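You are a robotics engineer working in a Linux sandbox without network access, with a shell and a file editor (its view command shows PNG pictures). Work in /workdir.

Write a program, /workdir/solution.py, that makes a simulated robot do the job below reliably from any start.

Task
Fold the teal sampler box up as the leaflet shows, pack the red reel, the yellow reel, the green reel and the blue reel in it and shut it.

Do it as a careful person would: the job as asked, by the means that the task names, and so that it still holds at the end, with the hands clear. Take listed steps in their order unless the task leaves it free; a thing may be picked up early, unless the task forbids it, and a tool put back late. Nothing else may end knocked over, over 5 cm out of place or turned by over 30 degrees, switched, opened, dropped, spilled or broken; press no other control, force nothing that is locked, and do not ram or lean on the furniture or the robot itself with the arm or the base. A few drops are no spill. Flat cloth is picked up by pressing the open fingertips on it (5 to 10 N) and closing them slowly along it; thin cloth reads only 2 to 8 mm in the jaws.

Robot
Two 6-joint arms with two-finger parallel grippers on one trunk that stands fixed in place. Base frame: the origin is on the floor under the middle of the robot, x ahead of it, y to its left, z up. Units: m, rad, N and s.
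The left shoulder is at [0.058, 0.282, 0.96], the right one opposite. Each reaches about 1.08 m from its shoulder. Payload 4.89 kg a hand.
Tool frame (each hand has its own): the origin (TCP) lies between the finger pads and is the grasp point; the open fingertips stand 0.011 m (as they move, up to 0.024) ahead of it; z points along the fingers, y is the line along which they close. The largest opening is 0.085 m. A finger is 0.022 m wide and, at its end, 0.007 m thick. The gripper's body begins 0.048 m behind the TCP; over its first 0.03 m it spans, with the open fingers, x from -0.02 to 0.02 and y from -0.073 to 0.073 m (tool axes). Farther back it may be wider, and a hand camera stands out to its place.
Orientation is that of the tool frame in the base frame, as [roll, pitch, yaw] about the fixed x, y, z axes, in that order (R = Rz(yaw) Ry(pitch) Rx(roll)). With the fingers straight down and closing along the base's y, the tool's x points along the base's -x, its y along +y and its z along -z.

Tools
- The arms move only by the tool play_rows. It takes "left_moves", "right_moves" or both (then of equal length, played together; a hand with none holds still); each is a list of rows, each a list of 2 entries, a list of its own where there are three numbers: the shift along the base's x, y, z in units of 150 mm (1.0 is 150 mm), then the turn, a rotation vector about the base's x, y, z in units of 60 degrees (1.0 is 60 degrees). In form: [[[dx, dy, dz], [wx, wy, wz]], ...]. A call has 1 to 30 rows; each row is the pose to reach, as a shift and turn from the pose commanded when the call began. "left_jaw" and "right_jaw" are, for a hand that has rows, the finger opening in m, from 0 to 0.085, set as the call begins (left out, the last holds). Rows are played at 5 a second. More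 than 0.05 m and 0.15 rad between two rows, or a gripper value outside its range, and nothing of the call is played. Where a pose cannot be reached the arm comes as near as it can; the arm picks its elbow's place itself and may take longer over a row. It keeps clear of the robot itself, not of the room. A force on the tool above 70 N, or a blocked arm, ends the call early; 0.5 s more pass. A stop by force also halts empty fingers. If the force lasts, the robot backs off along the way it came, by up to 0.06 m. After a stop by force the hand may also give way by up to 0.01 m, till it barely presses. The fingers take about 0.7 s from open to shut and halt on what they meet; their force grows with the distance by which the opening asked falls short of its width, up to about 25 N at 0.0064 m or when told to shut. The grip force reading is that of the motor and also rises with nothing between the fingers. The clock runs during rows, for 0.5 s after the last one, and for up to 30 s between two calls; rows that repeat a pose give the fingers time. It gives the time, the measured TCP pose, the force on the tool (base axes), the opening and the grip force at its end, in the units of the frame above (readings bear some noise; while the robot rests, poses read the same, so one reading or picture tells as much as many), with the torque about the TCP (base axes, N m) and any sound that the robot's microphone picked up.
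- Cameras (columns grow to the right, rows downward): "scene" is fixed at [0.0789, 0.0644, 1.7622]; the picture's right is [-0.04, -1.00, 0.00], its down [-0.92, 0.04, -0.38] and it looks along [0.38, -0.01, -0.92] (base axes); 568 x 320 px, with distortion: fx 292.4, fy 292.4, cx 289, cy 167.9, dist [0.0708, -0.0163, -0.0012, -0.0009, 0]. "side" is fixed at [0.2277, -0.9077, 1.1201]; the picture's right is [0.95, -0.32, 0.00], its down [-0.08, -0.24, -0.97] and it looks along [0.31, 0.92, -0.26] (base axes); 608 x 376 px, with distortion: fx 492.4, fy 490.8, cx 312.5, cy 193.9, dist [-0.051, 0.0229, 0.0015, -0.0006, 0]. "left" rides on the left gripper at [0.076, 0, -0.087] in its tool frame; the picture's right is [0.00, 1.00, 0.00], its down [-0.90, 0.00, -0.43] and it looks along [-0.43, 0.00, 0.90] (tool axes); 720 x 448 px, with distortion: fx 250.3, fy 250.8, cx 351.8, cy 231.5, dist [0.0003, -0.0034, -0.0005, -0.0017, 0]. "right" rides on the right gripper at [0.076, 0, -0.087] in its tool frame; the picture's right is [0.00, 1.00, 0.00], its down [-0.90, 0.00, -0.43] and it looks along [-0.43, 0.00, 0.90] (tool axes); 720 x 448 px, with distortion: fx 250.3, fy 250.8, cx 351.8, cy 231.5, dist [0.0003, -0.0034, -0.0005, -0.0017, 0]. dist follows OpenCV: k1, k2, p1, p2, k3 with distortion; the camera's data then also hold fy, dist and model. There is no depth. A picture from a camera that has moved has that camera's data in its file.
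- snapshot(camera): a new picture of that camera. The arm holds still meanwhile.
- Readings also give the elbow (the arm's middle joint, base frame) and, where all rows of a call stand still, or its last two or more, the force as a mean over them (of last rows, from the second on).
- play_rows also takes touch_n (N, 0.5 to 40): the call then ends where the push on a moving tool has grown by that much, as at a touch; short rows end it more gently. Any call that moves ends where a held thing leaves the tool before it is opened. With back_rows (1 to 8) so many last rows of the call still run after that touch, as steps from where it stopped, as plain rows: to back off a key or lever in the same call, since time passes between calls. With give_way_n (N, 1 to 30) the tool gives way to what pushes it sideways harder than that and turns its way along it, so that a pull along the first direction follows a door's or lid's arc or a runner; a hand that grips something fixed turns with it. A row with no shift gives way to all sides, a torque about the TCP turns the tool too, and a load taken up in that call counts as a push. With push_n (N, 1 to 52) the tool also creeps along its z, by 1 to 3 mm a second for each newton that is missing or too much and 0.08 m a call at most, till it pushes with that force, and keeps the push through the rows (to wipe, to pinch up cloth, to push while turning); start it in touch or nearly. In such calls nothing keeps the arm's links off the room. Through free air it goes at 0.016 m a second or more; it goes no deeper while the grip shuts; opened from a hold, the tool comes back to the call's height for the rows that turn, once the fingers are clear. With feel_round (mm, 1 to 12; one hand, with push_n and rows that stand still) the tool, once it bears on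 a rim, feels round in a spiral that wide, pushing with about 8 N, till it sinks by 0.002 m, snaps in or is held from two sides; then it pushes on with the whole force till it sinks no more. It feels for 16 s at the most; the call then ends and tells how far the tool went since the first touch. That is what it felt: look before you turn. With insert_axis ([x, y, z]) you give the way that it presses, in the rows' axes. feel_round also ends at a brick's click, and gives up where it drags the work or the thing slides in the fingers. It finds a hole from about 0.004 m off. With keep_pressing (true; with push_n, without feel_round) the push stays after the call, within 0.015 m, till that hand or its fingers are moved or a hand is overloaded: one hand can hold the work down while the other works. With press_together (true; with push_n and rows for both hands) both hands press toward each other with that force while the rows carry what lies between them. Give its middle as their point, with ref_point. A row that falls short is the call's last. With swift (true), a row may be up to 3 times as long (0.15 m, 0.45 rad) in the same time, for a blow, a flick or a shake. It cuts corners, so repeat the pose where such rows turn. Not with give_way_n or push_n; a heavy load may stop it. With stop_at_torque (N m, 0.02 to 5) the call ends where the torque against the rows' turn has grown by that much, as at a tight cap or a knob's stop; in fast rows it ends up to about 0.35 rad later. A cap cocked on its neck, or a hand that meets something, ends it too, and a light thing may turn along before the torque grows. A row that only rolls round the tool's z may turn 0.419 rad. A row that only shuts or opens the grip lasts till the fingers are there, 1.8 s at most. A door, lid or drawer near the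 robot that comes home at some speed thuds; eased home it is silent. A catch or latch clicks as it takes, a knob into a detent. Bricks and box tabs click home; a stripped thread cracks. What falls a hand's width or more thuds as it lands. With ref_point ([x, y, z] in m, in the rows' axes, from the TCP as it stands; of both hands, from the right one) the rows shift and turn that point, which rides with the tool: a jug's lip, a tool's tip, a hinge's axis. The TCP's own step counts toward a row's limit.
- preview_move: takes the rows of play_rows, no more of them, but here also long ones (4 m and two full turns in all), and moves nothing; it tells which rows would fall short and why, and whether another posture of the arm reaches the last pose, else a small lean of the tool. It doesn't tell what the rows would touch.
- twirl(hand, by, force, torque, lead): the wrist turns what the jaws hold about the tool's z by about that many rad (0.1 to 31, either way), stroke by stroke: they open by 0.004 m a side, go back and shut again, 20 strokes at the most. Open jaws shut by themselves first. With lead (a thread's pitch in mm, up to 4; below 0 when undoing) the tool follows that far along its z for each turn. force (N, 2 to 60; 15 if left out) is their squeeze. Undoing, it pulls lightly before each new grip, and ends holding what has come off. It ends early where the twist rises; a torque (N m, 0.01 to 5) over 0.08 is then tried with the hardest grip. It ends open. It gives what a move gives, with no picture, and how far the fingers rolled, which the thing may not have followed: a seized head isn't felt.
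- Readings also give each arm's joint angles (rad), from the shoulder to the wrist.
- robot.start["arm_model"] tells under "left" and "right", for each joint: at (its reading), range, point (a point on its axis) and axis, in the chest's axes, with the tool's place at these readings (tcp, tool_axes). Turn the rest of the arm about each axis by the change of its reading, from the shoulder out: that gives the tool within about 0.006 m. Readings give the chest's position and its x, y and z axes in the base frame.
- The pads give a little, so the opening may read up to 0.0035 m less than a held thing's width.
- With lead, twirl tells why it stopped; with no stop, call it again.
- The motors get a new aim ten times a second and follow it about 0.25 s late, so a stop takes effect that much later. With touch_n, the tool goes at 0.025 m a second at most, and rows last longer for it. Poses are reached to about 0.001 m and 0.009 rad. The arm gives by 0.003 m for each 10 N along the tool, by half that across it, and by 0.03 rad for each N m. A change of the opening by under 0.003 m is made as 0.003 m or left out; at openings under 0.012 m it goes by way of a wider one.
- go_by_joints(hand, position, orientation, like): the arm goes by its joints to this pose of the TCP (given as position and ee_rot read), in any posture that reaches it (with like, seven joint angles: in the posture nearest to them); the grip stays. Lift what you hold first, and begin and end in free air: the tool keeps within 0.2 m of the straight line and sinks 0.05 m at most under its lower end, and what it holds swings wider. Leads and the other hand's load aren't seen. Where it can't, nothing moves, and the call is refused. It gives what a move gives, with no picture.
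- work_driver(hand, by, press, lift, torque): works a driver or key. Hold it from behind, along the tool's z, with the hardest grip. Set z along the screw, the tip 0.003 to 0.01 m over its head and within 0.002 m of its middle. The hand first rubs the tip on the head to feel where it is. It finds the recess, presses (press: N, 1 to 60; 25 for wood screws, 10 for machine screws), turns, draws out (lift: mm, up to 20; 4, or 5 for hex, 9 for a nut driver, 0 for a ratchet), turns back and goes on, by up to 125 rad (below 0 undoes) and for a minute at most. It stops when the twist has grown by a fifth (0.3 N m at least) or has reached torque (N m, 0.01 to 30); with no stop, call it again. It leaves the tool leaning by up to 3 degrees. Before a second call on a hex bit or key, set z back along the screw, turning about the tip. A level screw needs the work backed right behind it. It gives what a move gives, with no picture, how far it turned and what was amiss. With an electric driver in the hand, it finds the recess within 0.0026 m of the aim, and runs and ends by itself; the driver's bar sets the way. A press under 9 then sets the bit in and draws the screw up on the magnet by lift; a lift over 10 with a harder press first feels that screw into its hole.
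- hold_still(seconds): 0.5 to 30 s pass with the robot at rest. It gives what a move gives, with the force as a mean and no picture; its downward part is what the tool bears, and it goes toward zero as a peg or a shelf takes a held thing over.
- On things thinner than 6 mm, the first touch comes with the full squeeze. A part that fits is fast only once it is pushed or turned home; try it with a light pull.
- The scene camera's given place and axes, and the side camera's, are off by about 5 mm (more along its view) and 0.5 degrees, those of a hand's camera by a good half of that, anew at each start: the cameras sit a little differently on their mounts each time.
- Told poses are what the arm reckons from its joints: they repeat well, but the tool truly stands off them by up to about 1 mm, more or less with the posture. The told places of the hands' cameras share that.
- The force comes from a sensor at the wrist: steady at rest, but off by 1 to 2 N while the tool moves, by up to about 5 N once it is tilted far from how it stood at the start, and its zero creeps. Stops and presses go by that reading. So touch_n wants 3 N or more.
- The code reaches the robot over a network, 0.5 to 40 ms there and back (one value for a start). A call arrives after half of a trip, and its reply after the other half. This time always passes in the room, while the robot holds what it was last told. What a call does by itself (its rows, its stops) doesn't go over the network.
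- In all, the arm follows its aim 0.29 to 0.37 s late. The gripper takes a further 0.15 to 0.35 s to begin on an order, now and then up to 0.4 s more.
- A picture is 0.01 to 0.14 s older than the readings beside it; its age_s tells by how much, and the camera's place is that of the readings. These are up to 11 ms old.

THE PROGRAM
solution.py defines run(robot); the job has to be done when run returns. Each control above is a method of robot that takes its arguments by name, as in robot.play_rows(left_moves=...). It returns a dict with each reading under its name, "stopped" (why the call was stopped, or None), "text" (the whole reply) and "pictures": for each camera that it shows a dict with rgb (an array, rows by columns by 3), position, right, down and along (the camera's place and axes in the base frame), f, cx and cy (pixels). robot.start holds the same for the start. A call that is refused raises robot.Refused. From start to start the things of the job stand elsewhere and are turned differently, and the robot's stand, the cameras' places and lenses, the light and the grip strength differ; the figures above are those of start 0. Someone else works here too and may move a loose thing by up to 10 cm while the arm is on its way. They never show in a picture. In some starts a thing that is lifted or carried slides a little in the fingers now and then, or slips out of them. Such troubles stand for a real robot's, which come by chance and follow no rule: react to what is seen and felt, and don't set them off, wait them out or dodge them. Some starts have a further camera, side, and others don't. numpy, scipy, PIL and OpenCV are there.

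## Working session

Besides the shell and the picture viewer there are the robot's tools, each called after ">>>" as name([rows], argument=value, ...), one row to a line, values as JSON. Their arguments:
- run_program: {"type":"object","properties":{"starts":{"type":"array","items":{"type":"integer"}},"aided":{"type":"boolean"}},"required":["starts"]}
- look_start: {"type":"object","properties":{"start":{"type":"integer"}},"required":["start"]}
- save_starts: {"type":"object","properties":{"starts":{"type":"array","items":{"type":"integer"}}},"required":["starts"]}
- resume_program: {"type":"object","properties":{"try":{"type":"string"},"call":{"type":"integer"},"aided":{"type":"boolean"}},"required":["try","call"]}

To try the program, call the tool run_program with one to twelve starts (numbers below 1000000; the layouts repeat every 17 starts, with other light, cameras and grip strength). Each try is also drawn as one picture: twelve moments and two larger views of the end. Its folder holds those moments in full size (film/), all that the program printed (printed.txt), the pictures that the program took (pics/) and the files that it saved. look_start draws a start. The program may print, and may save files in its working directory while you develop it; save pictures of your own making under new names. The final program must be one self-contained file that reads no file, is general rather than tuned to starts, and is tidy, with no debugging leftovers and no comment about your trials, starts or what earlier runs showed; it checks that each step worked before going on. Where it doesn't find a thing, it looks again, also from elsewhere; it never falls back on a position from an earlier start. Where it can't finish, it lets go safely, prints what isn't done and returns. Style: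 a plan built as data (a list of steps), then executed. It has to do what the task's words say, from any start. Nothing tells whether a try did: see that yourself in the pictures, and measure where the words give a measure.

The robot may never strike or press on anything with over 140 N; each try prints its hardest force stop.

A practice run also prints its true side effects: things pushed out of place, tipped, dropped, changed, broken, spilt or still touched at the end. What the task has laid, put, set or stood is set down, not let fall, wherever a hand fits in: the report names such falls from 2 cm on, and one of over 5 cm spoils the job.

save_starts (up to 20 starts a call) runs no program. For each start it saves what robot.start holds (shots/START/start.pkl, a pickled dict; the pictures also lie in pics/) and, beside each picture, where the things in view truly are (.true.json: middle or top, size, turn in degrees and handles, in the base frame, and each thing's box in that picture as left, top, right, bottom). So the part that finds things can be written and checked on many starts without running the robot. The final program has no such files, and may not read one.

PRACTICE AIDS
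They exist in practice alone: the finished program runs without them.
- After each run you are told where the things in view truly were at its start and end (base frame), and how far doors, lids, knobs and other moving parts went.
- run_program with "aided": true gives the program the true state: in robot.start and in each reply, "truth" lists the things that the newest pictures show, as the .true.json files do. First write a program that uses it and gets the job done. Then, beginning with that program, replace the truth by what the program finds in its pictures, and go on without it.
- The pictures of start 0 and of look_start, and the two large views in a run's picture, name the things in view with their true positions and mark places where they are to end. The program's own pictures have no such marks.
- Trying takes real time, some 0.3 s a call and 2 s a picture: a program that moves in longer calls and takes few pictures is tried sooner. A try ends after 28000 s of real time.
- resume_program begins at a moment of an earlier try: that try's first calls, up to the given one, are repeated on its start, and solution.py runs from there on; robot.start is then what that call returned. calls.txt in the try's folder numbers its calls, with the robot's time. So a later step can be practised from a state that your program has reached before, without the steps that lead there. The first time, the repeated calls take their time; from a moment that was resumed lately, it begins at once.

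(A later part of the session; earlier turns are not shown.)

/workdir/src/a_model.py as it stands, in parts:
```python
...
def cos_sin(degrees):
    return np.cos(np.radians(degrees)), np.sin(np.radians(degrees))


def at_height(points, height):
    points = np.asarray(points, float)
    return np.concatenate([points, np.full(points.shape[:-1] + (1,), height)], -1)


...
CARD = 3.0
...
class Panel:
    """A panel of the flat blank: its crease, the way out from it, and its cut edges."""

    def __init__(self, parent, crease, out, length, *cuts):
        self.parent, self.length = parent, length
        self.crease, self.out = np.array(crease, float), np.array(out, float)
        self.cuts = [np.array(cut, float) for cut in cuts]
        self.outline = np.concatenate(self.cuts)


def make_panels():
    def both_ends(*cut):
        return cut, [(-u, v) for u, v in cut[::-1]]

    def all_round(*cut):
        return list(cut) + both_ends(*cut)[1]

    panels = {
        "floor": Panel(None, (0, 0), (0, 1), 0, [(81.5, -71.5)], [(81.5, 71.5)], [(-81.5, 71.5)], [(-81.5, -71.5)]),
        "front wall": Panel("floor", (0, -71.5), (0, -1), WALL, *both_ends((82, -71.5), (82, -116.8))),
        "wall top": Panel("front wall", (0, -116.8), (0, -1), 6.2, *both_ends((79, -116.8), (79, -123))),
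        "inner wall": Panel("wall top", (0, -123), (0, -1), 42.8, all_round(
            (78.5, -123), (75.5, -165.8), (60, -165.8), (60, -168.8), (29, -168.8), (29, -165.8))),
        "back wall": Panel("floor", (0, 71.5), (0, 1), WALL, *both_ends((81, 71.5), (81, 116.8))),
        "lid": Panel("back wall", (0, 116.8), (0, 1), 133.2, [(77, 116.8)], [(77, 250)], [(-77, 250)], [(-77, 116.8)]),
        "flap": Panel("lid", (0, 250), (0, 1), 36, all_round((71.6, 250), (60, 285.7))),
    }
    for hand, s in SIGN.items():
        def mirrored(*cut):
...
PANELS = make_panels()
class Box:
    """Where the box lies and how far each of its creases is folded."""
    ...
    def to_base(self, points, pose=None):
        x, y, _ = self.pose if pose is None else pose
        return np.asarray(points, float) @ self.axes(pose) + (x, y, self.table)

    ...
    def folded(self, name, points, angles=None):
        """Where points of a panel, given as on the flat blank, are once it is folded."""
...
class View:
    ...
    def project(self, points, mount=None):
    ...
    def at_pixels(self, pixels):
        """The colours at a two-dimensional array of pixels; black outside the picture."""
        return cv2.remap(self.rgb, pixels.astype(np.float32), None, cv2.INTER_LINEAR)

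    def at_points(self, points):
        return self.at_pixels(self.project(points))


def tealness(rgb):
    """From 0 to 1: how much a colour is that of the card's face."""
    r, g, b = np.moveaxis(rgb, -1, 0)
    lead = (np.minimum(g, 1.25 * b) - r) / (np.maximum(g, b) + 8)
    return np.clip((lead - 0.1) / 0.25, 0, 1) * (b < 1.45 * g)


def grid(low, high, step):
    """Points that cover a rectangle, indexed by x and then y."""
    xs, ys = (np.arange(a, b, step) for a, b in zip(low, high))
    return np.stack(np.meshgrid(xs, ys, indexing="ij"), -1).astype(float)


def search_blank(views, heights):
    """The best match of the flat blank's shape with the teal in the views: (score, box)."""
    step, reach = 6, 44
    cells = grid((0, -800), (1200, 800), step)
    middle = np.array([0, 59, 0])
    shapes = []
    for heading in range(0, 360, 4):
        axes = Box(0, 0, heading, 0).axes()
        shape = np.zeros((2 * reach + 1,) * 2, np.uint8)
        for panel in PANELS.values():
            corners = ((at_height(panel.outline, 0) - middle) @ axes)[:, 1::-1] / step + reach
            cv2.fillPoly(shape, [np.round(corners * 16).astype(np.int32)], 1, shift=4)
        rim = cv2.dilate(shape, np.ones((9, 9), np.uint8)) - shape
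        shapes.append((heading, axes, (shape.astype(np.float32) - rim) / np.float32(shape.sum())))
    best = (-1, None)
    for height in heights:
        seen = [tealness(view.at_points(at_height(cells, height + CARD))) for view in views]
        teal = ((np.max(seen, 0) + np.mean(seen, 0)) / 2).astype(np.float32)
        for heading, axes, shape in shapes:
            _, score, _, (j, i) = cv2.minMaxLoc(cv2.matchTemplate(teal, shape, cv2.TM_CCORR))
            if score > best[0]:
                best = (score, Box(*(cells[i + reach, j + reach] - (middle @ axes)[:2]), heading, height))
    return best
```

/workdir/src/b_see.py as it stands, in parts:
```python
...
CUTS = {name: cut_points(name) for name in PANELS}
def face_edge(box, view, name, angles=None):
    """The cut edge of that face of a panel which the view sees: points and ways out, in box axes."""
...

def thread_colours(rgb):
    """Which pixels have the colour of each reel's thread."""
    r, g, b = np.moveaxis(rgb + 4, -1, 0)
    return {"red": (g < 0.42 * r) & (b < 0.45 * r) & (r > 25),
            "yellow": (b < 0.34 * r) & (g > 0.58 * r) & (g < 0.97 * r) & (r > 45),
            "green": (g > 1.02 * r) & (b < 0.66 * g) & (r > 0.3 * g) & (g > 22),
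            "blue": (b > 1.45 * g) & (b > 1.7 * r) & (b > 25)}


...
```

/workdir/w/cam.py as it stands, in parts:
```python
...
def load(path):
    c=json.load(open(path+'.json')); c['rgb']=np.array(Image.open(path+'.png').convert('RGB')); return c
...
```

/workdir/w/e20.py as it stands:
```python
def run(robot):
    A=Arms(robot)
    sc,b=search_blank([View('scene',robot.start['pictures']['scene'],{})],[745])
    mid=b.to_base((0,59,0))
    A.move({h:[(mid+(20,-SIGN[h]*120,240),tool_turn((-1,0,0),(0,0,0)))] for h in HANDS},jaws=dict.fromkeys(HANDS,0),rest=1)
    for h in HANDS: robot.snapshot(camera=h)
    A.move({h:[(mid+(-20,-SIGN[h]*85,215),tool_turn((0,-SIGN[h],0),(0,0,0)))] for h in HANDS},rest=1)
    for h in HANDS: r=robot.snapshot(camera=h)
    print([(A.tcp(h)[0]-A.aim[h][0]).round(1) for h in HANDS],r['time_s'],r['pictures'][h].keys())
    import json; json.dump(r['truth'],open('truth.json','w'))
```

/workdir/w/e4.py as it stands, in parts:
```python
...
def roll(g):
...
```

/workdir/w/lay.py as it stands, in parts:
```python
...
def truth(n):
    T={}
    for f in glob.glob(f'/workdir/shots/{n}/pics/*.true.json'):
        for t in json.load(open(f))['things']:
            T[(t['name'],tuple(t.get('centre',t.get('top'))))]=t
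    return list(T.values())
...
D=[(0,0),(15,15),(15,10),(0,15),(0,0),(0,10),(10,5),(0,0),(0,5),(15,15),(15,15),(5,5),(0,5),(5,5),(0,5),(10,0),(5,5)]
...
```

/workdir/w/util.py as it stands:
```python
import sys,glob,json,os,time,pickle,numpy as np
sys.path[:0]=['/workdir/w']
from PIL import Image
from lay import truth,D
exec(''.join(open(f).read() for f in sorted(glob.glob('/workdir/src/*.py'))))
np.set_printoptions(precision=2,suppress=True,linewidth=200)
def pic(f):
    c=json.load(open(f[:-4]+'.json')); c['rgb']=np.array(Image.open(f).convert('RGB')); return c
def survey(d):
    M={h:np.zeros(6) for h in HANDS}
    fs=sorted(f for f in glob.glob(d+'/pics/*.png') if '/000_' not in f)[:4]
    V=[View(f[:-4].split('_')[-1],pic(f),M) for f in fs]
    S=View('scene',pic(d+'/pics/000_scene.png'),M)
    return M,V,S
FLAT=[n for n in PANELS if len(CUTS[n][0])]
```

View /workdir/w/a.png

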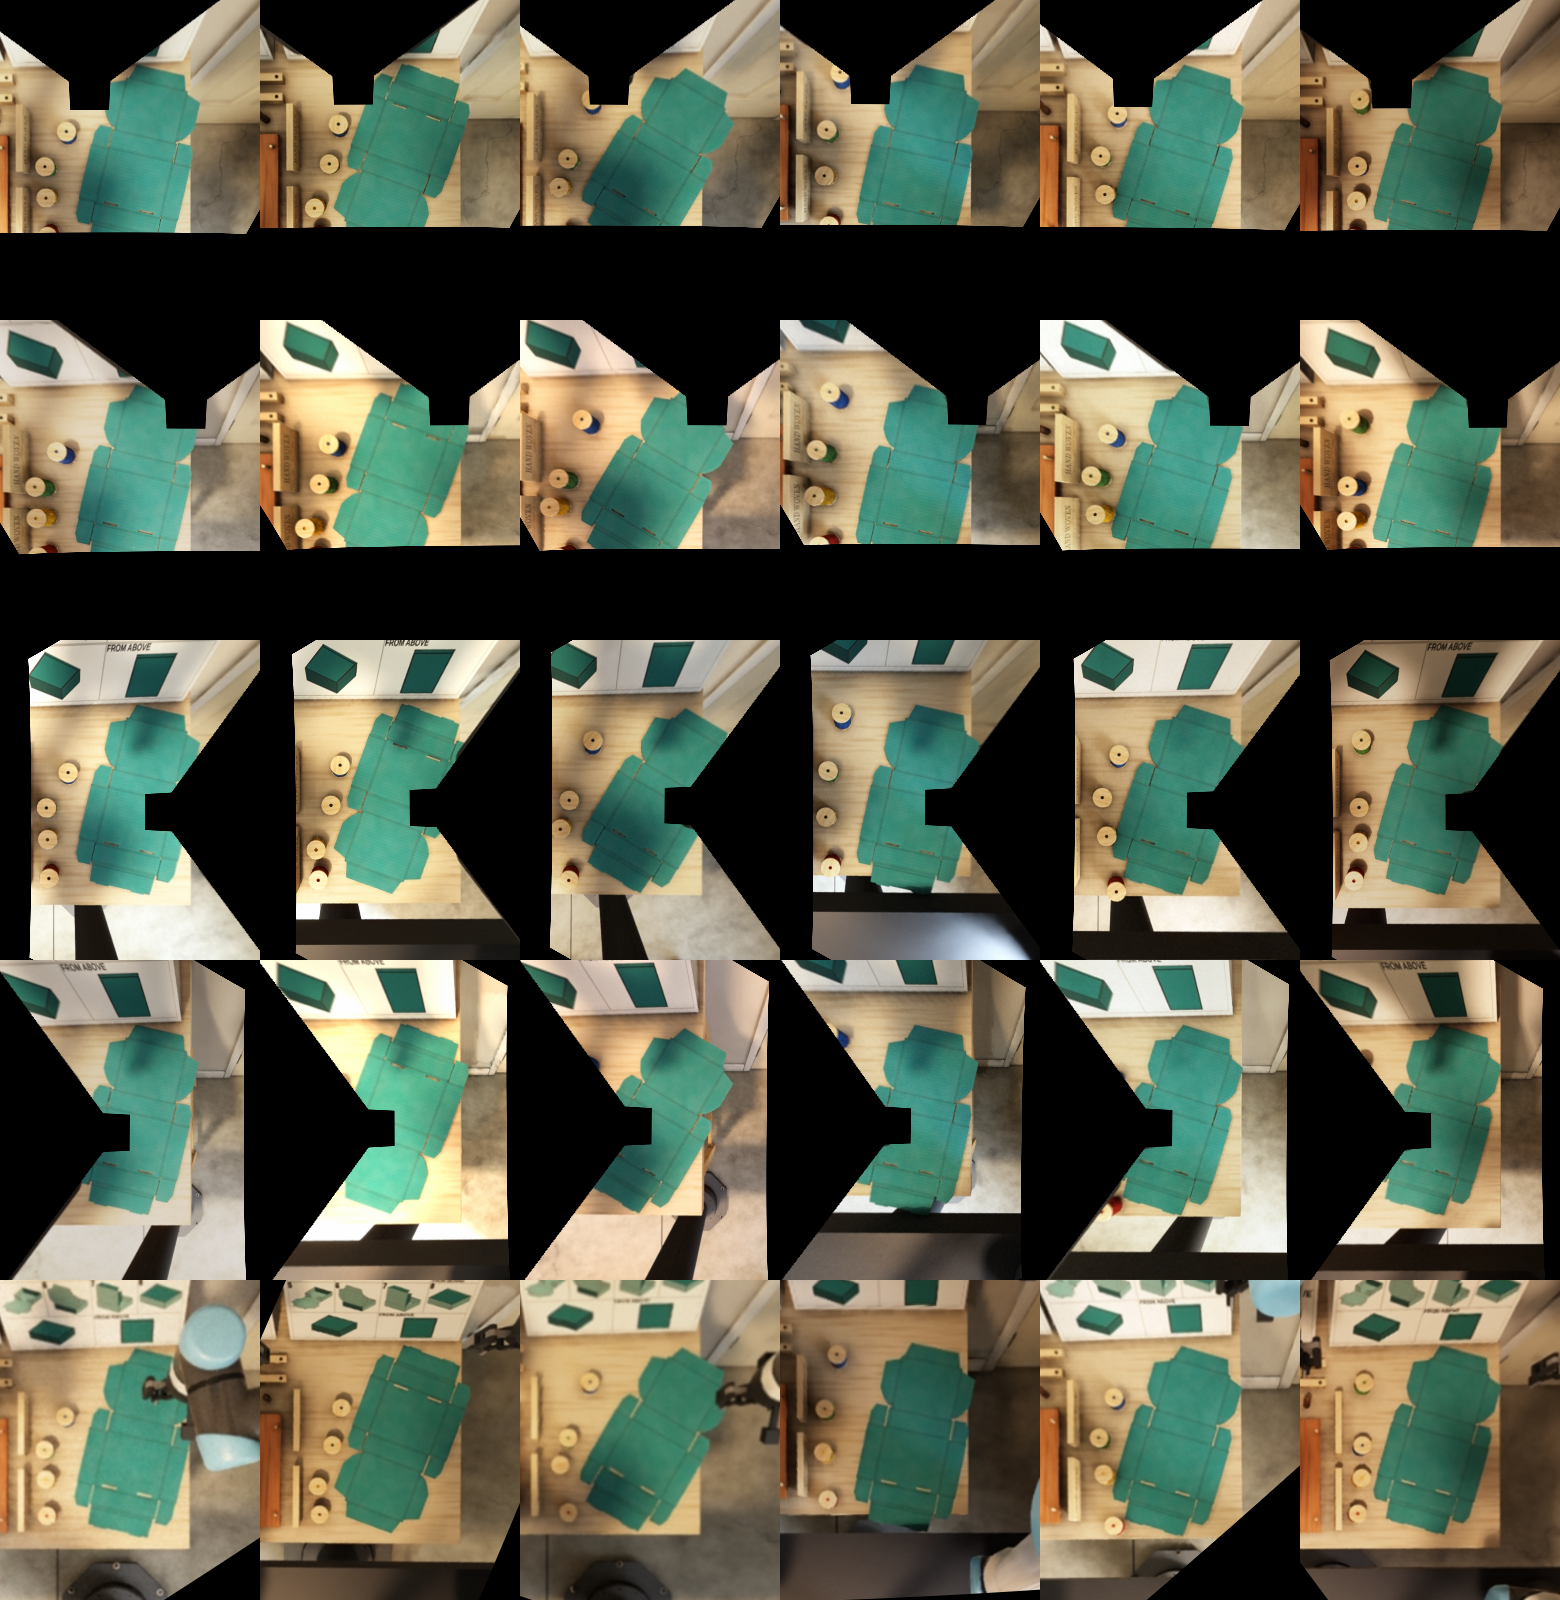

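```bash
cd /workdir && ls runs/027*/pics/*.png && python3 w/show.py 27 2 720 _left _right
```

```text
runs/027_start0/pics/161_side.pngTraceback (most recent call last):
  File "/workdir/w/show.py", line 19, in <module>
    Image.fromarray(np.vstack([np.hstack(ims[i:i+cols]) for i in range(0,len(ims),cols)])).save('w/a.png'); print(d,len(fs))
                    ~~~~~~~~~^^^^^^^^^^^^^^^^^^^^^^^^^^^^^^^^^^^^^^^^^^^^^^^^^^^^^^^^^^^^
    return _nx.concatenate(arrs, 0, dtype=dtype, casting=casting)
           ~~~~~~~~~~~~~~~^^^^^^^^^^^^^^^^^^^^^^^^^^^^^^^^^^^^^^^
ValueError: need at least one array to concatenate
```

View /workdir/w/a.png

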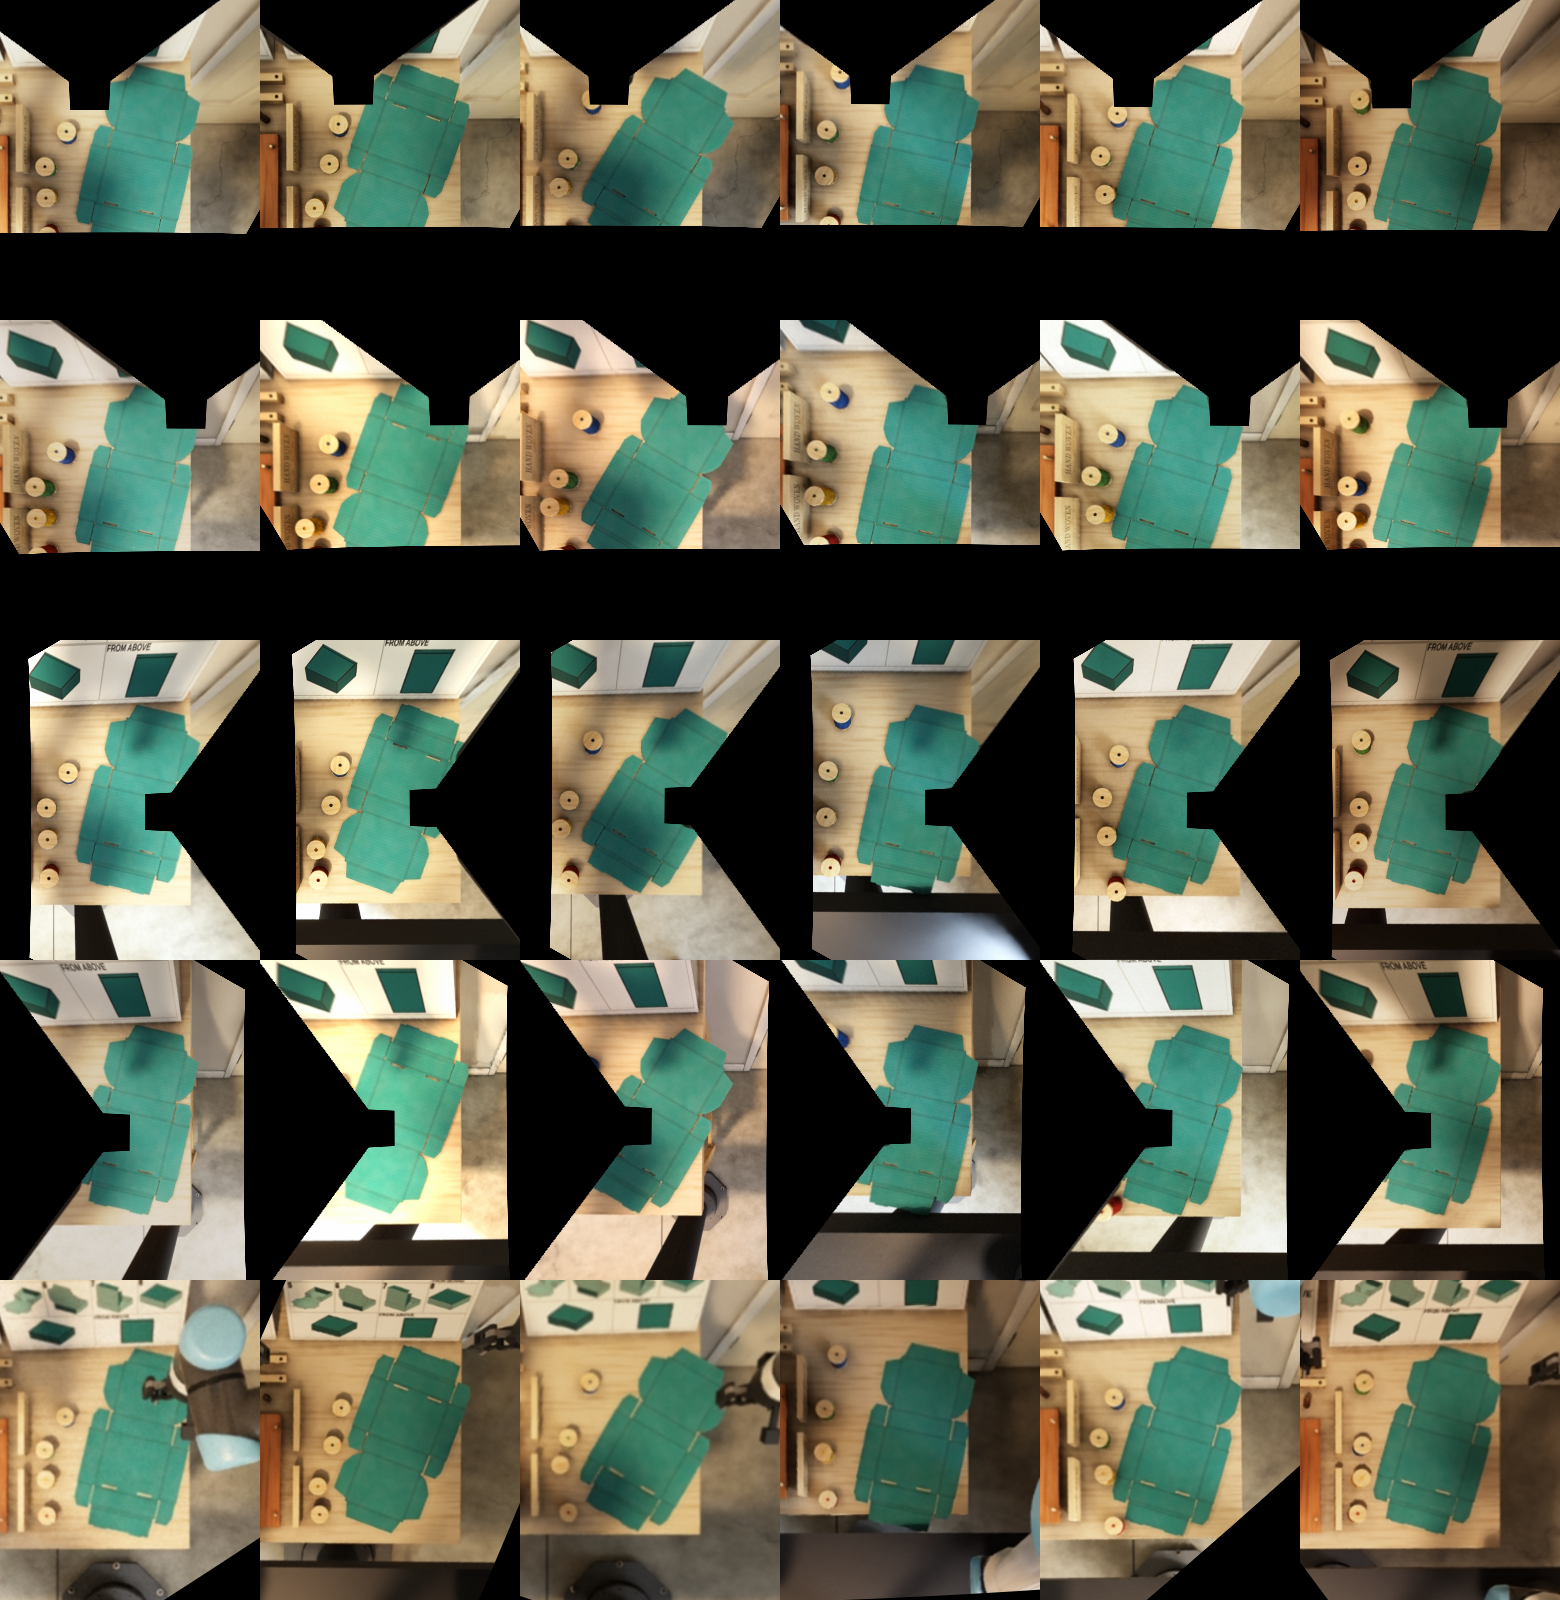

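```bash
cd /workdir && ls runs/0[012]*_start0/pics/*_{left,right}.png | grep -v /000_ | tail -20; python3 -c "
from PIL import Image; import glob, numpy as np
fs=sorted(f for f in glob.glob('runs/0[012]*_start0/pics/*t.png') if '/000_' not in f)
sel=[f for f in fs if 'right' in f][-1:]+fs[-1:]
print(sel)
Image.fromarray(np.hstack([np.array(Image.open(f).convert('RGB'))[::-1,::-1] for f in sel])).save('w/a.png')"
```

```text
runs/008_start0/pics/072_right.png
runs/009_start0/pics/073_right.png
runs/009_start0/pics/076_right.png
runs/010_start0/pics/073_right.png
runs/010_start0/pics/081_right.png
runs/011_start0/pics/073_right.png
runs/011_start0/pics/081_right.png
runs/012_start0/pics/073_right.png
runs/012_start0/pics/081_right.png
runs/013_start0/pics/073_right.png
runs/013_start0/pics/079_right.png
runs/014_start0/pics/002_left.png
runs/015_start0/pics/060_right.png
runs/016_start0/pics/061_right.png
runs/017_start0/pics/082_left.png
runs/018_start0/pics/123_left.png
runs/022_start0/pics/166_right.png
runs/022_start0/pics/186_right.png
runs/025_start0/pics/082_left.png
runs/026_start0/pics/121_left.png
['runs/022_start0/pics/186_right.png', 'runs/026_start0/pics/121_left.png']
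```

View /workdir/w/a.png

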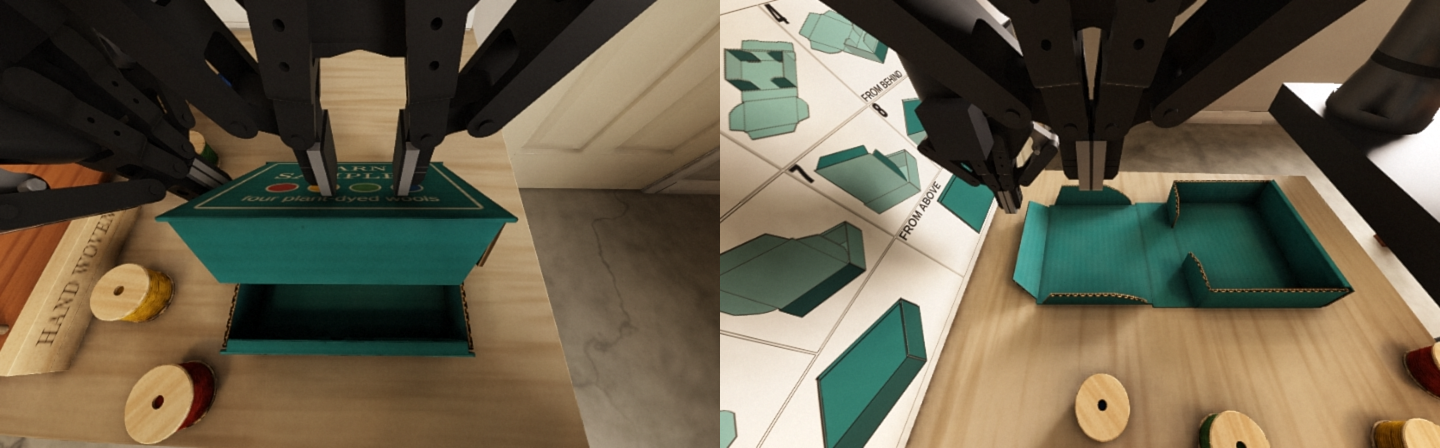

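```bash
cd /workdir && grep -v '>>' runs/014_start0/printed.txt | cut -c1-170; echo; grep -v '>>' runs/016_start0/printed.txt | cut -c1-170; echo;  grep -v '>>' runs/026_start0/printed.txt | cut -c1-170
```

```text
2 snap left  box [0.426, -0.114, 0.746] -88 t0
6 lift r [125.8  -0.2  30.8] F[12.8 -1.5  5.1] rs=42.3
7 rest r [141.2  -0.5   3.1] F[-0.  -0.4  1.3] rs=16.4
8 over r [54.2  0.4 25.8] F[19.9  0.  10.7] rbe=-30.3 rfe=-30.3 rs=148.4 box [0.427, -0.113, 0.746] -88 t0
rbe=-43.6 rfe=-43.7 rs=150.3
10 free r [80.   0.1 70.5] F[ 0.4 -0.1  0.5] rbe=-21.2 rfe=-21.2 rs=87.9
15 lift l [-126.2   -0.1   29.4] F[-11.3   1.4   3.2] ls=38.4 box [0.427, -0.114, 0.746] -88 t0
16 rest l [-141.    0.    3.] F[0.2 0.6 0.8] ls=13.7
17 over l [-53.8   0.8  25.6] F[-19.   -0.7  11. ] lbe=-29.3 lfe=-29.4 ls=148.2 box [0.428, -0.115, 0.746] -88 t0
lbe=-46.6 lfe=-46.6 ls=151.1
19 free l [-79.5   0.2  70.2] F[ 0.1  0.6 -0.3] lbe=-23.9 lfe=-23.9 ls=88.1
21 ear l [-54.5 -40.7   8.3] F[0.5 0.4 0.3] lfe=155.5 ls=85.6
22 free l [-34.5 -53.4  65.2] F[ 0.2  0.4 -0.2] lfe=81.1 ls=81
24 ear l [-59.7  37.5   8.2] F[1.1 0.7 0.5] lbe=166.1 lfe=80.4 ls=85.2 box [0.428, -0.114, 0.746] -88 t0
25 free l [-38.1  48.8  65.2] F[-0.4  0.2 -0.3] lbe=86.9 ls=81.3
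26 square l [-110.1    0.1   64.9] F[0.1 0.3 0.1] lbe=86.1 ls=88.8
31 ear r [ 55.6 -40.9   8.4] F[-0.4 -0.2  0.7] rfe=157.2 rs=85.8 box [0.429, -0.114, 0.746] -88 t0
32 free r [ 35.3 -53.6  65.1] F[0.5 0.3 0.4] rfe=81.4 rs=80.9
34 ear r [60.4 36.3  8.3] F[-0.6  0.2  0.4] rbe=165.5 rfe=80.8 rs=84.4
35 free r [38.7 48.7 64.5] F[ 0.3 -0.2 -0.3] rbe=85.8 rs=81.2
36 square r [109.8  -0.7  64.7] F[-0.1 -0.1  0. ] rs=88.5
39 push l [-41.7  26.8   6.4] F[-3.1 -6.2 31.5] 
40 lift r [  13.2 -151.7   36. ] F[  5.7 -11.    7.4] iw=17.6 wt=32.8 box [0.431, -0.114, 0.746] -88 t0
41 off r [  11.9 -175.     3.5] F[0.7 0.1 0.7] fw=1 iw=4.3 wt=12.4
42 up r [ 11.9 -68.3  85.6] F[-0.3 -2.3  1.6] fw=75.8 iw=10.6 lfe=87.2 ls=83.7 rfe=87.2 rs=83.8 wt=28.7 box [0.432, -0.114, 0.746] -88 t0
43 roll [(50, 78)] r [ 11.8 -50.1  78.6] F[-0.7 -1.1  2.6] fw=90.7 iw=11.3 lfe=92.4 rfe=92.3 wt=30.7 box [0.432, -0.115, 0.746] -88 t0
44 roll [(38, 66)] r [ 11.8 -38.7  66.2] F[-0.6 -2.   1.9] iw=15.4 lfe=95.3 rfe=95.4 wt=49.5
45 roll [(30, 50)] r [ 11.8 -30.2  51.7] F[ 0.8 -2.7  5.8] iw=28.1 lfe=98.4 rfe=98.4 wt=59.8
46 roll [(31, 38, 5)] r [ 11.8 -30.7  40.3] F[ 0.6 -1.5  7.3] iw=54.4 lfe=96.3 ls=84.5 rfe=96.3 rs=84.5 wt=53.3
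47 roll [(36, 28, 10)] r [ 12.1 -34.4  29.4] F[-0.7  0.4  4.9] fw=89.4 lfe=92.6 ls=87.2 rfe=92.6 rs=87.2 wt=72.3
48 roll [(45, 20, 20)] r [ 12.1 -43.7  23.7] F[ 5.1 -6.5 12.7] fw=87.4 iw=65.1 lfe=89.3 ls=87.9 rfe=89.3 rs=87.9 wt=78.5
49 roll [(52, 17, 25)] r [ 12.  -49.3  21.4] F[ 6.1 -7.4 15. ] iw=76.4 wt=79.2
50 roll [(57, 16, 25)] r [ 12.  -52.6  19.7] F[ 6.1 -2.  11.6] fw=88.5 iw=86.7
51 roll [(60, 16, 25)] r [ 12.  -53.1  19.7] F[5.2 5.4 9.2] iw=88.3 box [0.431, -0.115, 0.746] -88 t0
52 snap side 
53 free r [ 12.2 -34.3  80.1] F[-0.1 -0.3  0.9] fw=50.1 iw=44.7 lfe=85.7 rfe=85.7 wt=43 box [0.432, -0.114, 0.746] -88 t0
54 snap side 

1 snap right fw=90.7 iw=11.3 lbe=86.1 lfe=92.4 ls=83.7 rbe=85.6 rfe=92.3 rs=83.8 wt=30.7 box [0.432, -0.115, 0.746] -88 t0
2 roll r [ 30.2 -43.   11. ] F[-0.3  1.4  4.5] fw=88.5 iw=58.6 lfe=89.5 ls=90 rfe=89.5 rs=90 wt=97
3 floor r [ 29.9 -41.9   5.4] F[-0.8  2.   7.8] iw=60.9
5 straddle l [-34.7 -61.3   3.2] F[-1.   4.4 17.4] 
6 pinch l [-34.6 -67.3   5.2] F[-2.6  6.2 21.4] fw=89.3 iw=102.6 wt=70.9 box [0.43, -0.115, 0.746] -88 t0
0.0145 24.8
7 snap side 
8 over r [ 30.  -64.1  51.3] F[-0.3  0.3  0.7] fw=90 wt=78.2
9 press r [ 29.9 -63.4  48.7] F[-0.  -1.1 12.9] iw=101.6 wt=78.9
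0.0092
10 press r [ 30.1 -63.   48.4] F[ 0.4 -1.9 18.5] iw=100.8 wt=79.7 box [0.431, -0.115, 0.746] -88 t0
0.0092
11 press r [ 29.6 -60.2  44.3] F[ 0.5  8.3 11.6] iw=99.9 wt=80.5 box [0.43, -0.115, 0.747] -88 t0
0.0092
12 up r [ 30.3 -64.   79.2] F[-0.9 -0.2 -0.1]  box [0.43, -0.116, 0.746] -88 t0
13 open l [-34.1 -69.6   2.3] F[ 1.7 -1.4 17.3] iw=98.5 box [0.431, -0.115, 0.746] -88 t0
14 up l [-35.6 -70.3  67.3] F[-0.1 -0.7 -0.4]  box [0.431, -0.115, 0.747] -88 t0
15 snap side 

2 snap left lbe=85.8 lf=47.9 llw=81.9 ls=89.8 rbe=85.4 rlw=81.7 box [0.389, -0.144, 0.747] -88 t0
5 over r [ 60.5 194.7   7.2] F[1.5 0.4 4. ] rlw=170.7 rs=89.8
6 free l [-24.5 195.   70.5] F[ 0.6 -0.2 -1.3] r [ 68.7 194.4  70.2] F[ 0.1 -0.1  0.4] rlw=95.1
9 over l [-59.5 194.5   7.6] F[-1.8  1.6  3.1] llw=171 box [0.39, -0.144, 0.747] -88 t0
10 free l [-67.2 194.9  70.5] F[ 0.1  0.4 -0.7] r [ 25.3 194.9  70. ] F[-0.4 -0.1  0.1] llw=95.2
14 over r [  8.5 229.6  13.9] F[0.2 3.3 3.4] lf=154 box [0.39, -0.145, 0.747] -88 t0
15 free l [ -4.3 145.   70.5] F[ 0.4 -0.6 -1. ] r [  8.7 243.   69.8] F[-0.  -0.1 -0.5] lf=77.9 box [0.39, -0.144, 0.747] -88 t0
17 hold l [-14.2   9.6   6.7] F[-3.5 -3.8 22.2] fw=89.4 iw=98.4 wt=80.5 box [0.39, -0.145, 0.746] -88 t0
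18 straddle r [ 77.1 196.   16. ] F[0.  0.2 0.4] 
19 pinch r [ 76.9 196.4  16. ] F[0.2 0.7 2.2] rlw=90
0.0032 239.6
20 lift r [ 78.2  55.5 123.7] F[3.4 4.6 8.3] bw=89.8 lbe=89.5 rbe=89.5
21 back r [ 77.6 118.3 114.1] F[ 1.8 -2.5 -1.9] bw=51.1 l=14.1 lbe=86.8 rbe=86.7
22 open r [ 77.7 119.5 115.4] F[1.8 1.6 0.9] bw=33.7 l=4.7 lbe=86.1 rbe=85.6
23 off r [ 10.5 239.2 190.1] F[-0.2 -0.5  0.5] 
26 hold l [-34.7 -71.   48.5] F[-1.3 -1.3 13.5] 
27 behind r [ 35.2 249.   85.2] F[-0.3 -0.4  1. ] 
28 push r [ 35.6  -3.6 103.1] F[0.3 0.9 1.7] l=55.9 rbe=90 box [0.39, -0.145, 0.747] -88 t0
29 push 65 r [35.2 -9.3 93.6] F[1.1 4.5 7.7] l=61.8 box [0.39, -0.145, 0.746] -88 t0
30 push 70 r [ 36.  -14.   83.9] F[0.  1.4 2.5] l=68.7 lf=95.8
31 push 75 r [ 36.  -17.4  74.3] F[0.1 0.7 2.4] l=74.8 lf=99.9
32 push 80 r [ 35.7 -19.3  66.8] F[0.7 1.2 3.5] l=79.4 lf=99.3
33 snap side 
35 push 85 r [ 35.8 -20.1  57. ] F[-0.3  0.1  1.7] bw=90.1 l=85.9 lf=93.4
36 push 90 r [ 35.8 -21.4  49.1] F[-0.5 -0.8  1.6] l=90.7 lf=89.7
37 push 93 r [ 35.6 -19.7  45.6] F[-0.8 -1.   9.6] bw=88.5 l=94.3 lf=85.6
[-0.8 -0.7  9.9] [-0.71, 0.77, 9.88]
[-0.7 -0.6  9.9] [-0.67, 0.72, 9.86]
[-0.7 -0.6  9.8] [-0.62, 0.68, 9.84]
38 off r [ 35.7 -20.7  47.7] F[0.1 0.1 1.6] bw=87.4
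39 off r [ 35.7 -20.5  52.2] F[-0.4 -0.7  1.1] 
40 off r [ 35.6 -20.5  59.6] F[-0.6  0.2  0.4] 
41 off r [ 35.9 -20.7  79.9] F[-0.5 -0.3  0.6] 
42 off r [ 35.4 -20.3 120.2] F[-0.4 -0.7  0.5] 
43 snap side 
```

```bash
cd /workdir && python3 -c "
import json
t=json.load(open('runs/028_start7/truth.json'))
t=t['things'] if isinstance(t,dict) else t
for x in t:
    if 'teal' in x['name'] or 'red' in x['name']: print({k:v for k,v in x.items() if k in('name','centre','yaw','tilt','now')})
"; grep -v '>>' runs/025_start0/printed.txt | cut -c1-150 | head -24
```

```text
2 snap left fw=89.4 iw=98.5 lbe=86 ls=89.9 rbe=85.5 rs=89.8 wt=80.5 box [0.431, -0.115, 0.747] -88 t0
4 press r [ 0.2 -0.3  2.3] F[ 2.6 -4.5 22.7]  box [0.431, -0.115, 0.746] -88 t0
5 drag r [ 17.6 -30.5   2.5] F[-3.8  7.  17.3]  box [0.412, -0.128, 0.746] -88 t0
6 drag r [ 37.5 -65.3   2.3] F[-3.6  7.1 20.4]  box [0.39, -0.143, 0.746] -88 t0
7 up r [ 40.5 -70.4  69.8] F[ 0.1 -0.5  0.2]  box [0.389, -0.144, 0.746] -88 t0
10 hold l [-24.5 195.    5.6] F[-3.8 -6.2 25.8]  box [0.389, -0.144, 0.747] -88 t0
11 lift r [114.1 194.8  26. ] F[11.3 -1.5  4.4] rlw=43.3
12 rest r [127.6 194.4   2.5] F[ 0.3 -0.4  1.2] rlw=17
13 over r [ 61.6 194.9  11.6] F[ 3.  -1.   3.2] rlw=160.9
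14 free r [ 72.3 195.1  69.8] F[ 0.1 -0.3  0.3] rlw=81.7
18 hold r [ 25.3 194.6   4.9] F[ 3.1 -7.3 28. ] 
19 lift l [-114.2  195.6   26.3] F[-13.4   0.8   6.2] llw=43.4
20 rest l [-128.4  195.     2.2] F[0.4 0.3 0.2] llw=17
21 over l [-62.  195.1  11.4] F[-2.6  0.9  3.5] llw=161.7 box [0.39, -0.144, 0.747] -88 t0
22 free l [-72.1 195.3  69.6] F[ 0.6  0.1 -0.6] llw=81.9
27 hold l [ -4.8 145.9   6.9] F[-2.6 -2.9 25.6] 
28 lift r [  7.9 277.9  24.8] F[0.  0.8 0.1] lf=6.3
29 rest r [  7.7 295.1   2.4] F[ 0.4 -0.2  0.9]  box [0.39, -0.145, 0.747] -88 t0
30 over r [  8.3 251.   32.3] F[1.3 2.7 6.5] lf=98.5
31 free r [  7.8 275.9  69.8] F[-0.2  0.6 -0.6] lf=47.9
34 hold l [-14.9  10.    6.6] F[-2.9 -3.7 22.7]  box [0.389, -0.145, 0.746] -88 t0
35 straddle r [ 76.8 197.1  15.9] F[ 0.2 -0.4  0.4] 
36 pinch r [ 76.3 197.1  15.7] F[-0.5  0.   0.2] rlw=89.5 box [0.39, -0.145, 0.746] -88 t0
0.0027 206.9Traceback (most recent call last):
  File "<string>", line 3, in <module>
    t=json.load(open('runs/028_start7/truth.json'))
                ~~~~^^^^^^^^^^^^^^^^^^^^^^^^^^^^^^
FileNotFoundError: [Errno 2] No such file or directory: 'runs/028_start7/truth.json'
```

```bash
cd /workdir && grep -n -A1 '>>' runs/016_start0/printed.txt | cut -c1-200; grep -A1 heard runs/01[0-5]_start0/printed.txt | cut -c1-170; ls runs/028_start7 runs/028_start7/*/ | head -40; python3 -c "
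import sys; sys.path[:0]=['w']
from lay import truth
for x in truth(7):
    if 'teal' in x['name'] or 'red' in x['name']: print({k:v for k,v in x.items() if k in('name','centre','yaw','tilt','now')})
"
```

```text
11:   >> heard: click, click
12-10 press r [ 30.1 -63.   48.4] F[ 0.4 -1.9 18.5] iw=100.8 wt=79.7 box [0.431, -0.115, 0.746] -88 t0
runs/028_start7:
calls.txt
film
film.png
pics
printed.txt
solution.py

runs/028_start7/film/:
00_0s.png
01_0s.png
02_0s.png
03_6s.png
04_6s.png
05_6s.png
06_6s.png
07_6s.png
08_6s.png
09_6s.png
10_6s.png
11_6s.png

runs/028_start7/pics/:
000_left.json
000_left.png
000_right.json
000_right.png
000_scene.json
000_scene.png
000_side.json
000_side.png
002_left.json
002_left.png
003_right.json
003_right.png
006_left.json
006_left.png
007_right.json
007_right.png
{'name': 'teal sampler box', 'centre': [0.526, -0.167, 0.746], 'yaw': 70.0, 'tilt': 0}
{'name': 'red reel', 'centre': [0.286, 0.053, 0.761], 'yaw': -97.0, 'tilt': 0}
{'name': 'teal sampler box inside', 'yaw': 70.0}
{'name': 'teal sampler box left front ear', 'centre': [0.581, -0.298, 0.746], 'now': -0.0}
{'name': 'teal sampler box wall top', 'centre': [0.639, -0.208, 0.746], 'now': -0.0}
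```

```bash
cd /workdir && python3 - <<'E'
import re
s=open('src/a_model.py').read()
s=s.replace('''        "floor": Panel(None, (0, 0), (0, 1), 0, [(81.5, -71.5)], [(81.5, 71.5)], [(-81.5, 71.5)], [(-81.5, -71.5)]),''',
'''        "floor": Panel(None, (0, 0), (0, 1), 0, all_round((83.2, 71.5), (83.2, -73.2))),''')
s=s.replace('''6.2, *both_ends((79, -116.8), (79, -123))),''','''6.2, all_round((79, -123), (79, -115.8))),''')
s=s.replace('''"""A panel of the flat blank: its crease, the way out from it, and its cut edges."""''','''"""A panel of the flat blank: its crease, the way out from it, and the edges that can show."""''')
i=s.index('def search_blank')
s=s[:i]+'''def search_box(views, heights, headings=range(0, 360, 4), angles=None):
    """The best match of the box's shape, folded by these angles, with the teal in the views: (score, box)."""
    step, reach = 6, 44
    cells = grid((0, -800), (1200, 800), step)
    middle = np.array([0, 59, 0])
    outlines = [Box(0, 0, 0, 0).folded(name, at_height(panel.outline, CARD), angles) for name, panel in PANELS.items()]
    rise = np.median(np.concatenate(outlines)[:, 2])
    shapes = []
    for heading in headings:
        axes = Box(0, 0, heading, 0).axes()
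        shape = np.zeros((2 * reach + 1,) * 2, np.uint8)
        for outline in outlines:
            corners = ((outline - middle) @ axes)[:, 1::-1] / step + reach
            cv2.fillPoly(shape, [np.round(corners * 16).astype(np.int32)], 1, shift=4)
        rim = cv2.dilate(shape, np.ones((9, 9), np.uint8)) - shape
        shapes.append((heading, axes, (shape.astype(np.float32) - rim) / np.float32(shape.sum())))
    best = (-1, None)
    for height in heights:
        seen = [tealness(view.at_points(at_height(cells, height + rise))) for view in views]
        teal = ((np.max(seen, 0) + np.mean(seen, 0)) / 2).astype(np.float32)
        for heading, axes, shape in shapes:
            _, score, _, (j, i) = cv2.minMaxLoc(cv2.matchTemplate(teal, shape, cv2.TM_CCORR))
            if score > best[0]:
                best = (score, Box(*(cells[i + reach, j + reach] - (middle @ axes)[:2]), heading, height))
    return best
'''
open('src/a_model.py','w').write(s)
s=open('src/b_see.py').read()
s=s.replace('''def thread_colours(rgb):''','''def crease_angle(box, views, name, candidates):
    """The angle at which a panel's edges best match those in the views, and how well, from 0 to 1."""
    scores = np.zeros(len(candidates))
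    counts = np.full(len(candidates), 0.3 * len(CUTS[name][0]))
    for view in views:
        edges = [face_edge(box, view, name, {name: angle}) for angle in candidates]
        points, outward = (np.stack(part) for part in zip(*edges))
        pixels = view.project(box.to_base(points))
        across = view.project(box.to_base(points + outward)) - pixels
        across *= 1.6 / (np.linalg.norm(across, axis=-1, keepdims=True) + 1e-9)
        inside, outside = view.at_pixels(pixels - across), view.at_pixels(pixels + across)
        seen = (inside.max(-1) > 0) & (outside.max(-1) > 0)
        contrast = np.abs(np.log((outside + 10) / (inside + 10))).max(-1)
        scores += np.sum(seen * tealness(inside) * np.minimum(contrast / 0.5, 1), 1)
        counts += seen.sum(1)
    scores = ndimage.gaussian_filter1d(scores / counts, 0.8)
    return candidates[np.argmax(scores)], scores.max()


def find_border(views, box, heading):
    """Where the table's wood ends in that direction from the blank: (way out, distance along it)."""
    middle = box.to_base((0, 59, 0))[:2]
    distances = np.arange(40, 400, 2.0)
    best = (0.12, np.array(cos_sin(heading)), distances[-1])
    for turn in np.arange(-6, 6.1, 0.75):
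        way = np.array(cos_sin(heading + turn))
        cells = middle + distances[:, None, None] * way + np.arange(-200, 201, 4)[:, None] * way[::-1] * (1, -1)
        scores, counts = 0, 30
        for view in views:
            colours = view.at_points(at_height(cells, box.table))
            inside, outside = np.roll(colours, 2, 0) + 8, np.roll(colours, -2, 0) + 8
            change = np.log(outside / inside)
            wood = (inside[..., 0] > 1.15 * inside[..., 2]) & (inside[..., 0] > 50)
            seen = (outside.max(-1) > 8) & (inside.max(-1) > 8) & (tealness(inside) + tealness(outside) < 0.2)
            paler = (change[..., 2] - change[..., 0]) / 0.15
            scores += np.sum(seen * wood * np.clip(paler, -1, 1) * np.minimum(np.abs(change).max(-1) / 0.15, 1), 1)
            counts += seen.sum(1)
        scores = ndimage.gaussian_filter1d(scores / counts, 1)[2:-2]
        if scores.max() > best[0]:
            best = (scores.max(), way, distances[2 + np.argmax(scores)])
    return best[1], best[2] + middle @ best[1], best[0]


def thread_colours(rgb):''')
open('src/b_see.py','w').write(s)
E
sed -i 's/search_blank/search_box/g' w/t*.py w/e20.py
cat > w/t6.py <<'E'
from util import *
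fits=pickle.load(open('w/fits.pkl','rb')); rows=[]
for n in fits:
    M,V,S=survey(f'runs/028_start{n}'); M.update(fits[n][1]); b=Box(*fits[n][0],745); t=time.time(); mid=b.to_base((0,59,0))[:2]; d=np.array(D[n])*10
    print(n,end=': ')
    for h,tr in ((-90,310-d[1]),(180,-205-d[0]),(0,720+d[0])):
        w,x,s=find_border(V,b,h); p=mid+w*(x-mid@w); print(h,'%.2f'%s,'%.1f'%np.degrees(np.arctan2(w[1],w[0])),'%.0f'%(p@cos_sin(h)-tr),end=' | ')
    print('%.2f'%(time.time()-t))
E
python3 w/t6.py
```

```text
2: -90 0.21 -90.8 -2 | 180 0.27 180.0 -5 | 0 0.70 2.3 -4 | 1.04
7: -90 0.45 -90.0 -8 | 180 0.34 180.0 101 | 0 0.77 0.8 2 | 0.94
9: -90 0.35 -88.5 -13 | 180 0.34 179.2 -3 | 0 0.69 2.3 -6 | 1.09
12: -90 0.40 -86.2 -20 | 180 0.43 180.0 -5 | 0 0.67 0.0 -0 | 1.18
13: -90 0.12 -85.5 -24 | 180 0.53 179.2 -5 | 0 0.76 1.5 -8 | 1.12
14: -90 0.46 -90.8 92 | 180 0.40 180.0 -6 | 0 0.71 1.5 4 | 1.07
```

```bash
cd /workdir && python3 - <<'E'
s=open('src/b_see.py').read()
i=s.index('def find_border'); j=s.index('def thread_colours')
s=s[:i]+'''def find_border(views, box, heading):
    """The line where all views see the table's wood end, that way from the blank: (way out, distance along it)."""
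    middle = box.to_base((0, 59, 0))[:2]
    distances = np.arange(40, 400, 2.0)
    best = (0.1, np.array(cos_sin(heading)), distances[-1])
    for turn in np.arange(-4.5, 4.6, 0.75):
        way = np.array(cos_sin(heading + turn))
        cells = middle + distances[:, None, None] * way + np.arange(-220, 221, 5)[:, None] * way[::-1] * (1, -1)
        scores, weights = 0, 0.5
        for view in views:
            colours = view.at_points(at_height(cells, box.table))
            plain = ndimage.minimum_filter1d((colours.max(-1) > 0) & (tealness(colours) < 0.1), 9, axis=0)
            inside, outside = np.roll(colours, 1, 0) + 12, np.roll(colours, -1, 0) + 12
            wood = np.roll((colours[..., 0] > 1.15 * colours[..., 2]) & (colours[..., 0] > 45), 3, 0)
            contrast = np.minimum(np.abs(np.log(outside / inside)).max(-1) / 0.15, 1) ** 2
            share = ndimage.maximum_filter1d(np.sum(plain * wood * contrast, 1) / (plain.sum(1) + 5), 3)
            weight = np.minimum(plain.sum(1) / 30, 1)
            scores, weights = scores + weight * np.sqrt(share), weights + weight
        scores = ndimage.gaussian_filter1d(scores / weights, 1)[4:-4] ** 2
        if scores.max() > best[0]:
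            best = (scores.max(), way, distances[4 + np.argmax(scores)], np.max(scores[np.abs(np.arange(len(scores))-np.argmax(scores))>8]))
    return best[1], best[2] + middle @ best[1], best[0], best[-1]


'''+s[j:]
open('src/b_see.py','w').write(s)
E
sed -i "s/w,x,s=find_border(V,b,h)/w,x,s,s2=find_border(V,b,h)/; s/'%.2f'%s,/'%.2f %.2f'%(s,s2),/" w/t6.py; python3 w/t6.py
```

```text
2: -90 0.59 0.08 -90.0 -10 | 180 0.26 0.15 180.0 -5 | 0 0.58 0.25 2.3 -4 | 0.56
7: -90 0.58 0.08 -89.2 -10 | 180 0.26 0.17 180.0 -5 | 0 0.61 0.24 0.8 2 | 0.55
9: -90 0.60 0.09 -90.0 -10 | 180 0.35 0.18 179.2 -5 | 0 0.55 0.27 2.3 -6 | 0.54
12: -90 0.60 0.11 -90.0 -10 | 180 0.33 0.23 180.0 -5 | 0 0.51 0.24 0.0 2 | 0.76
13: -90 0.52 0.08 -90.0 -10 | 180 0.45 0.20 179.2 -5 | 0 0.62 0.32 1.5 -10 | 0.89
14: -90 0.65 0.10 -90.0 88 | 180 0.43 0.23 180.0 -6 | 0 0.60 0.34 0.8 3 | 0.74
```

```bash
cd /workdir && python3 w/mk.py
```

```text
1168 lines
```

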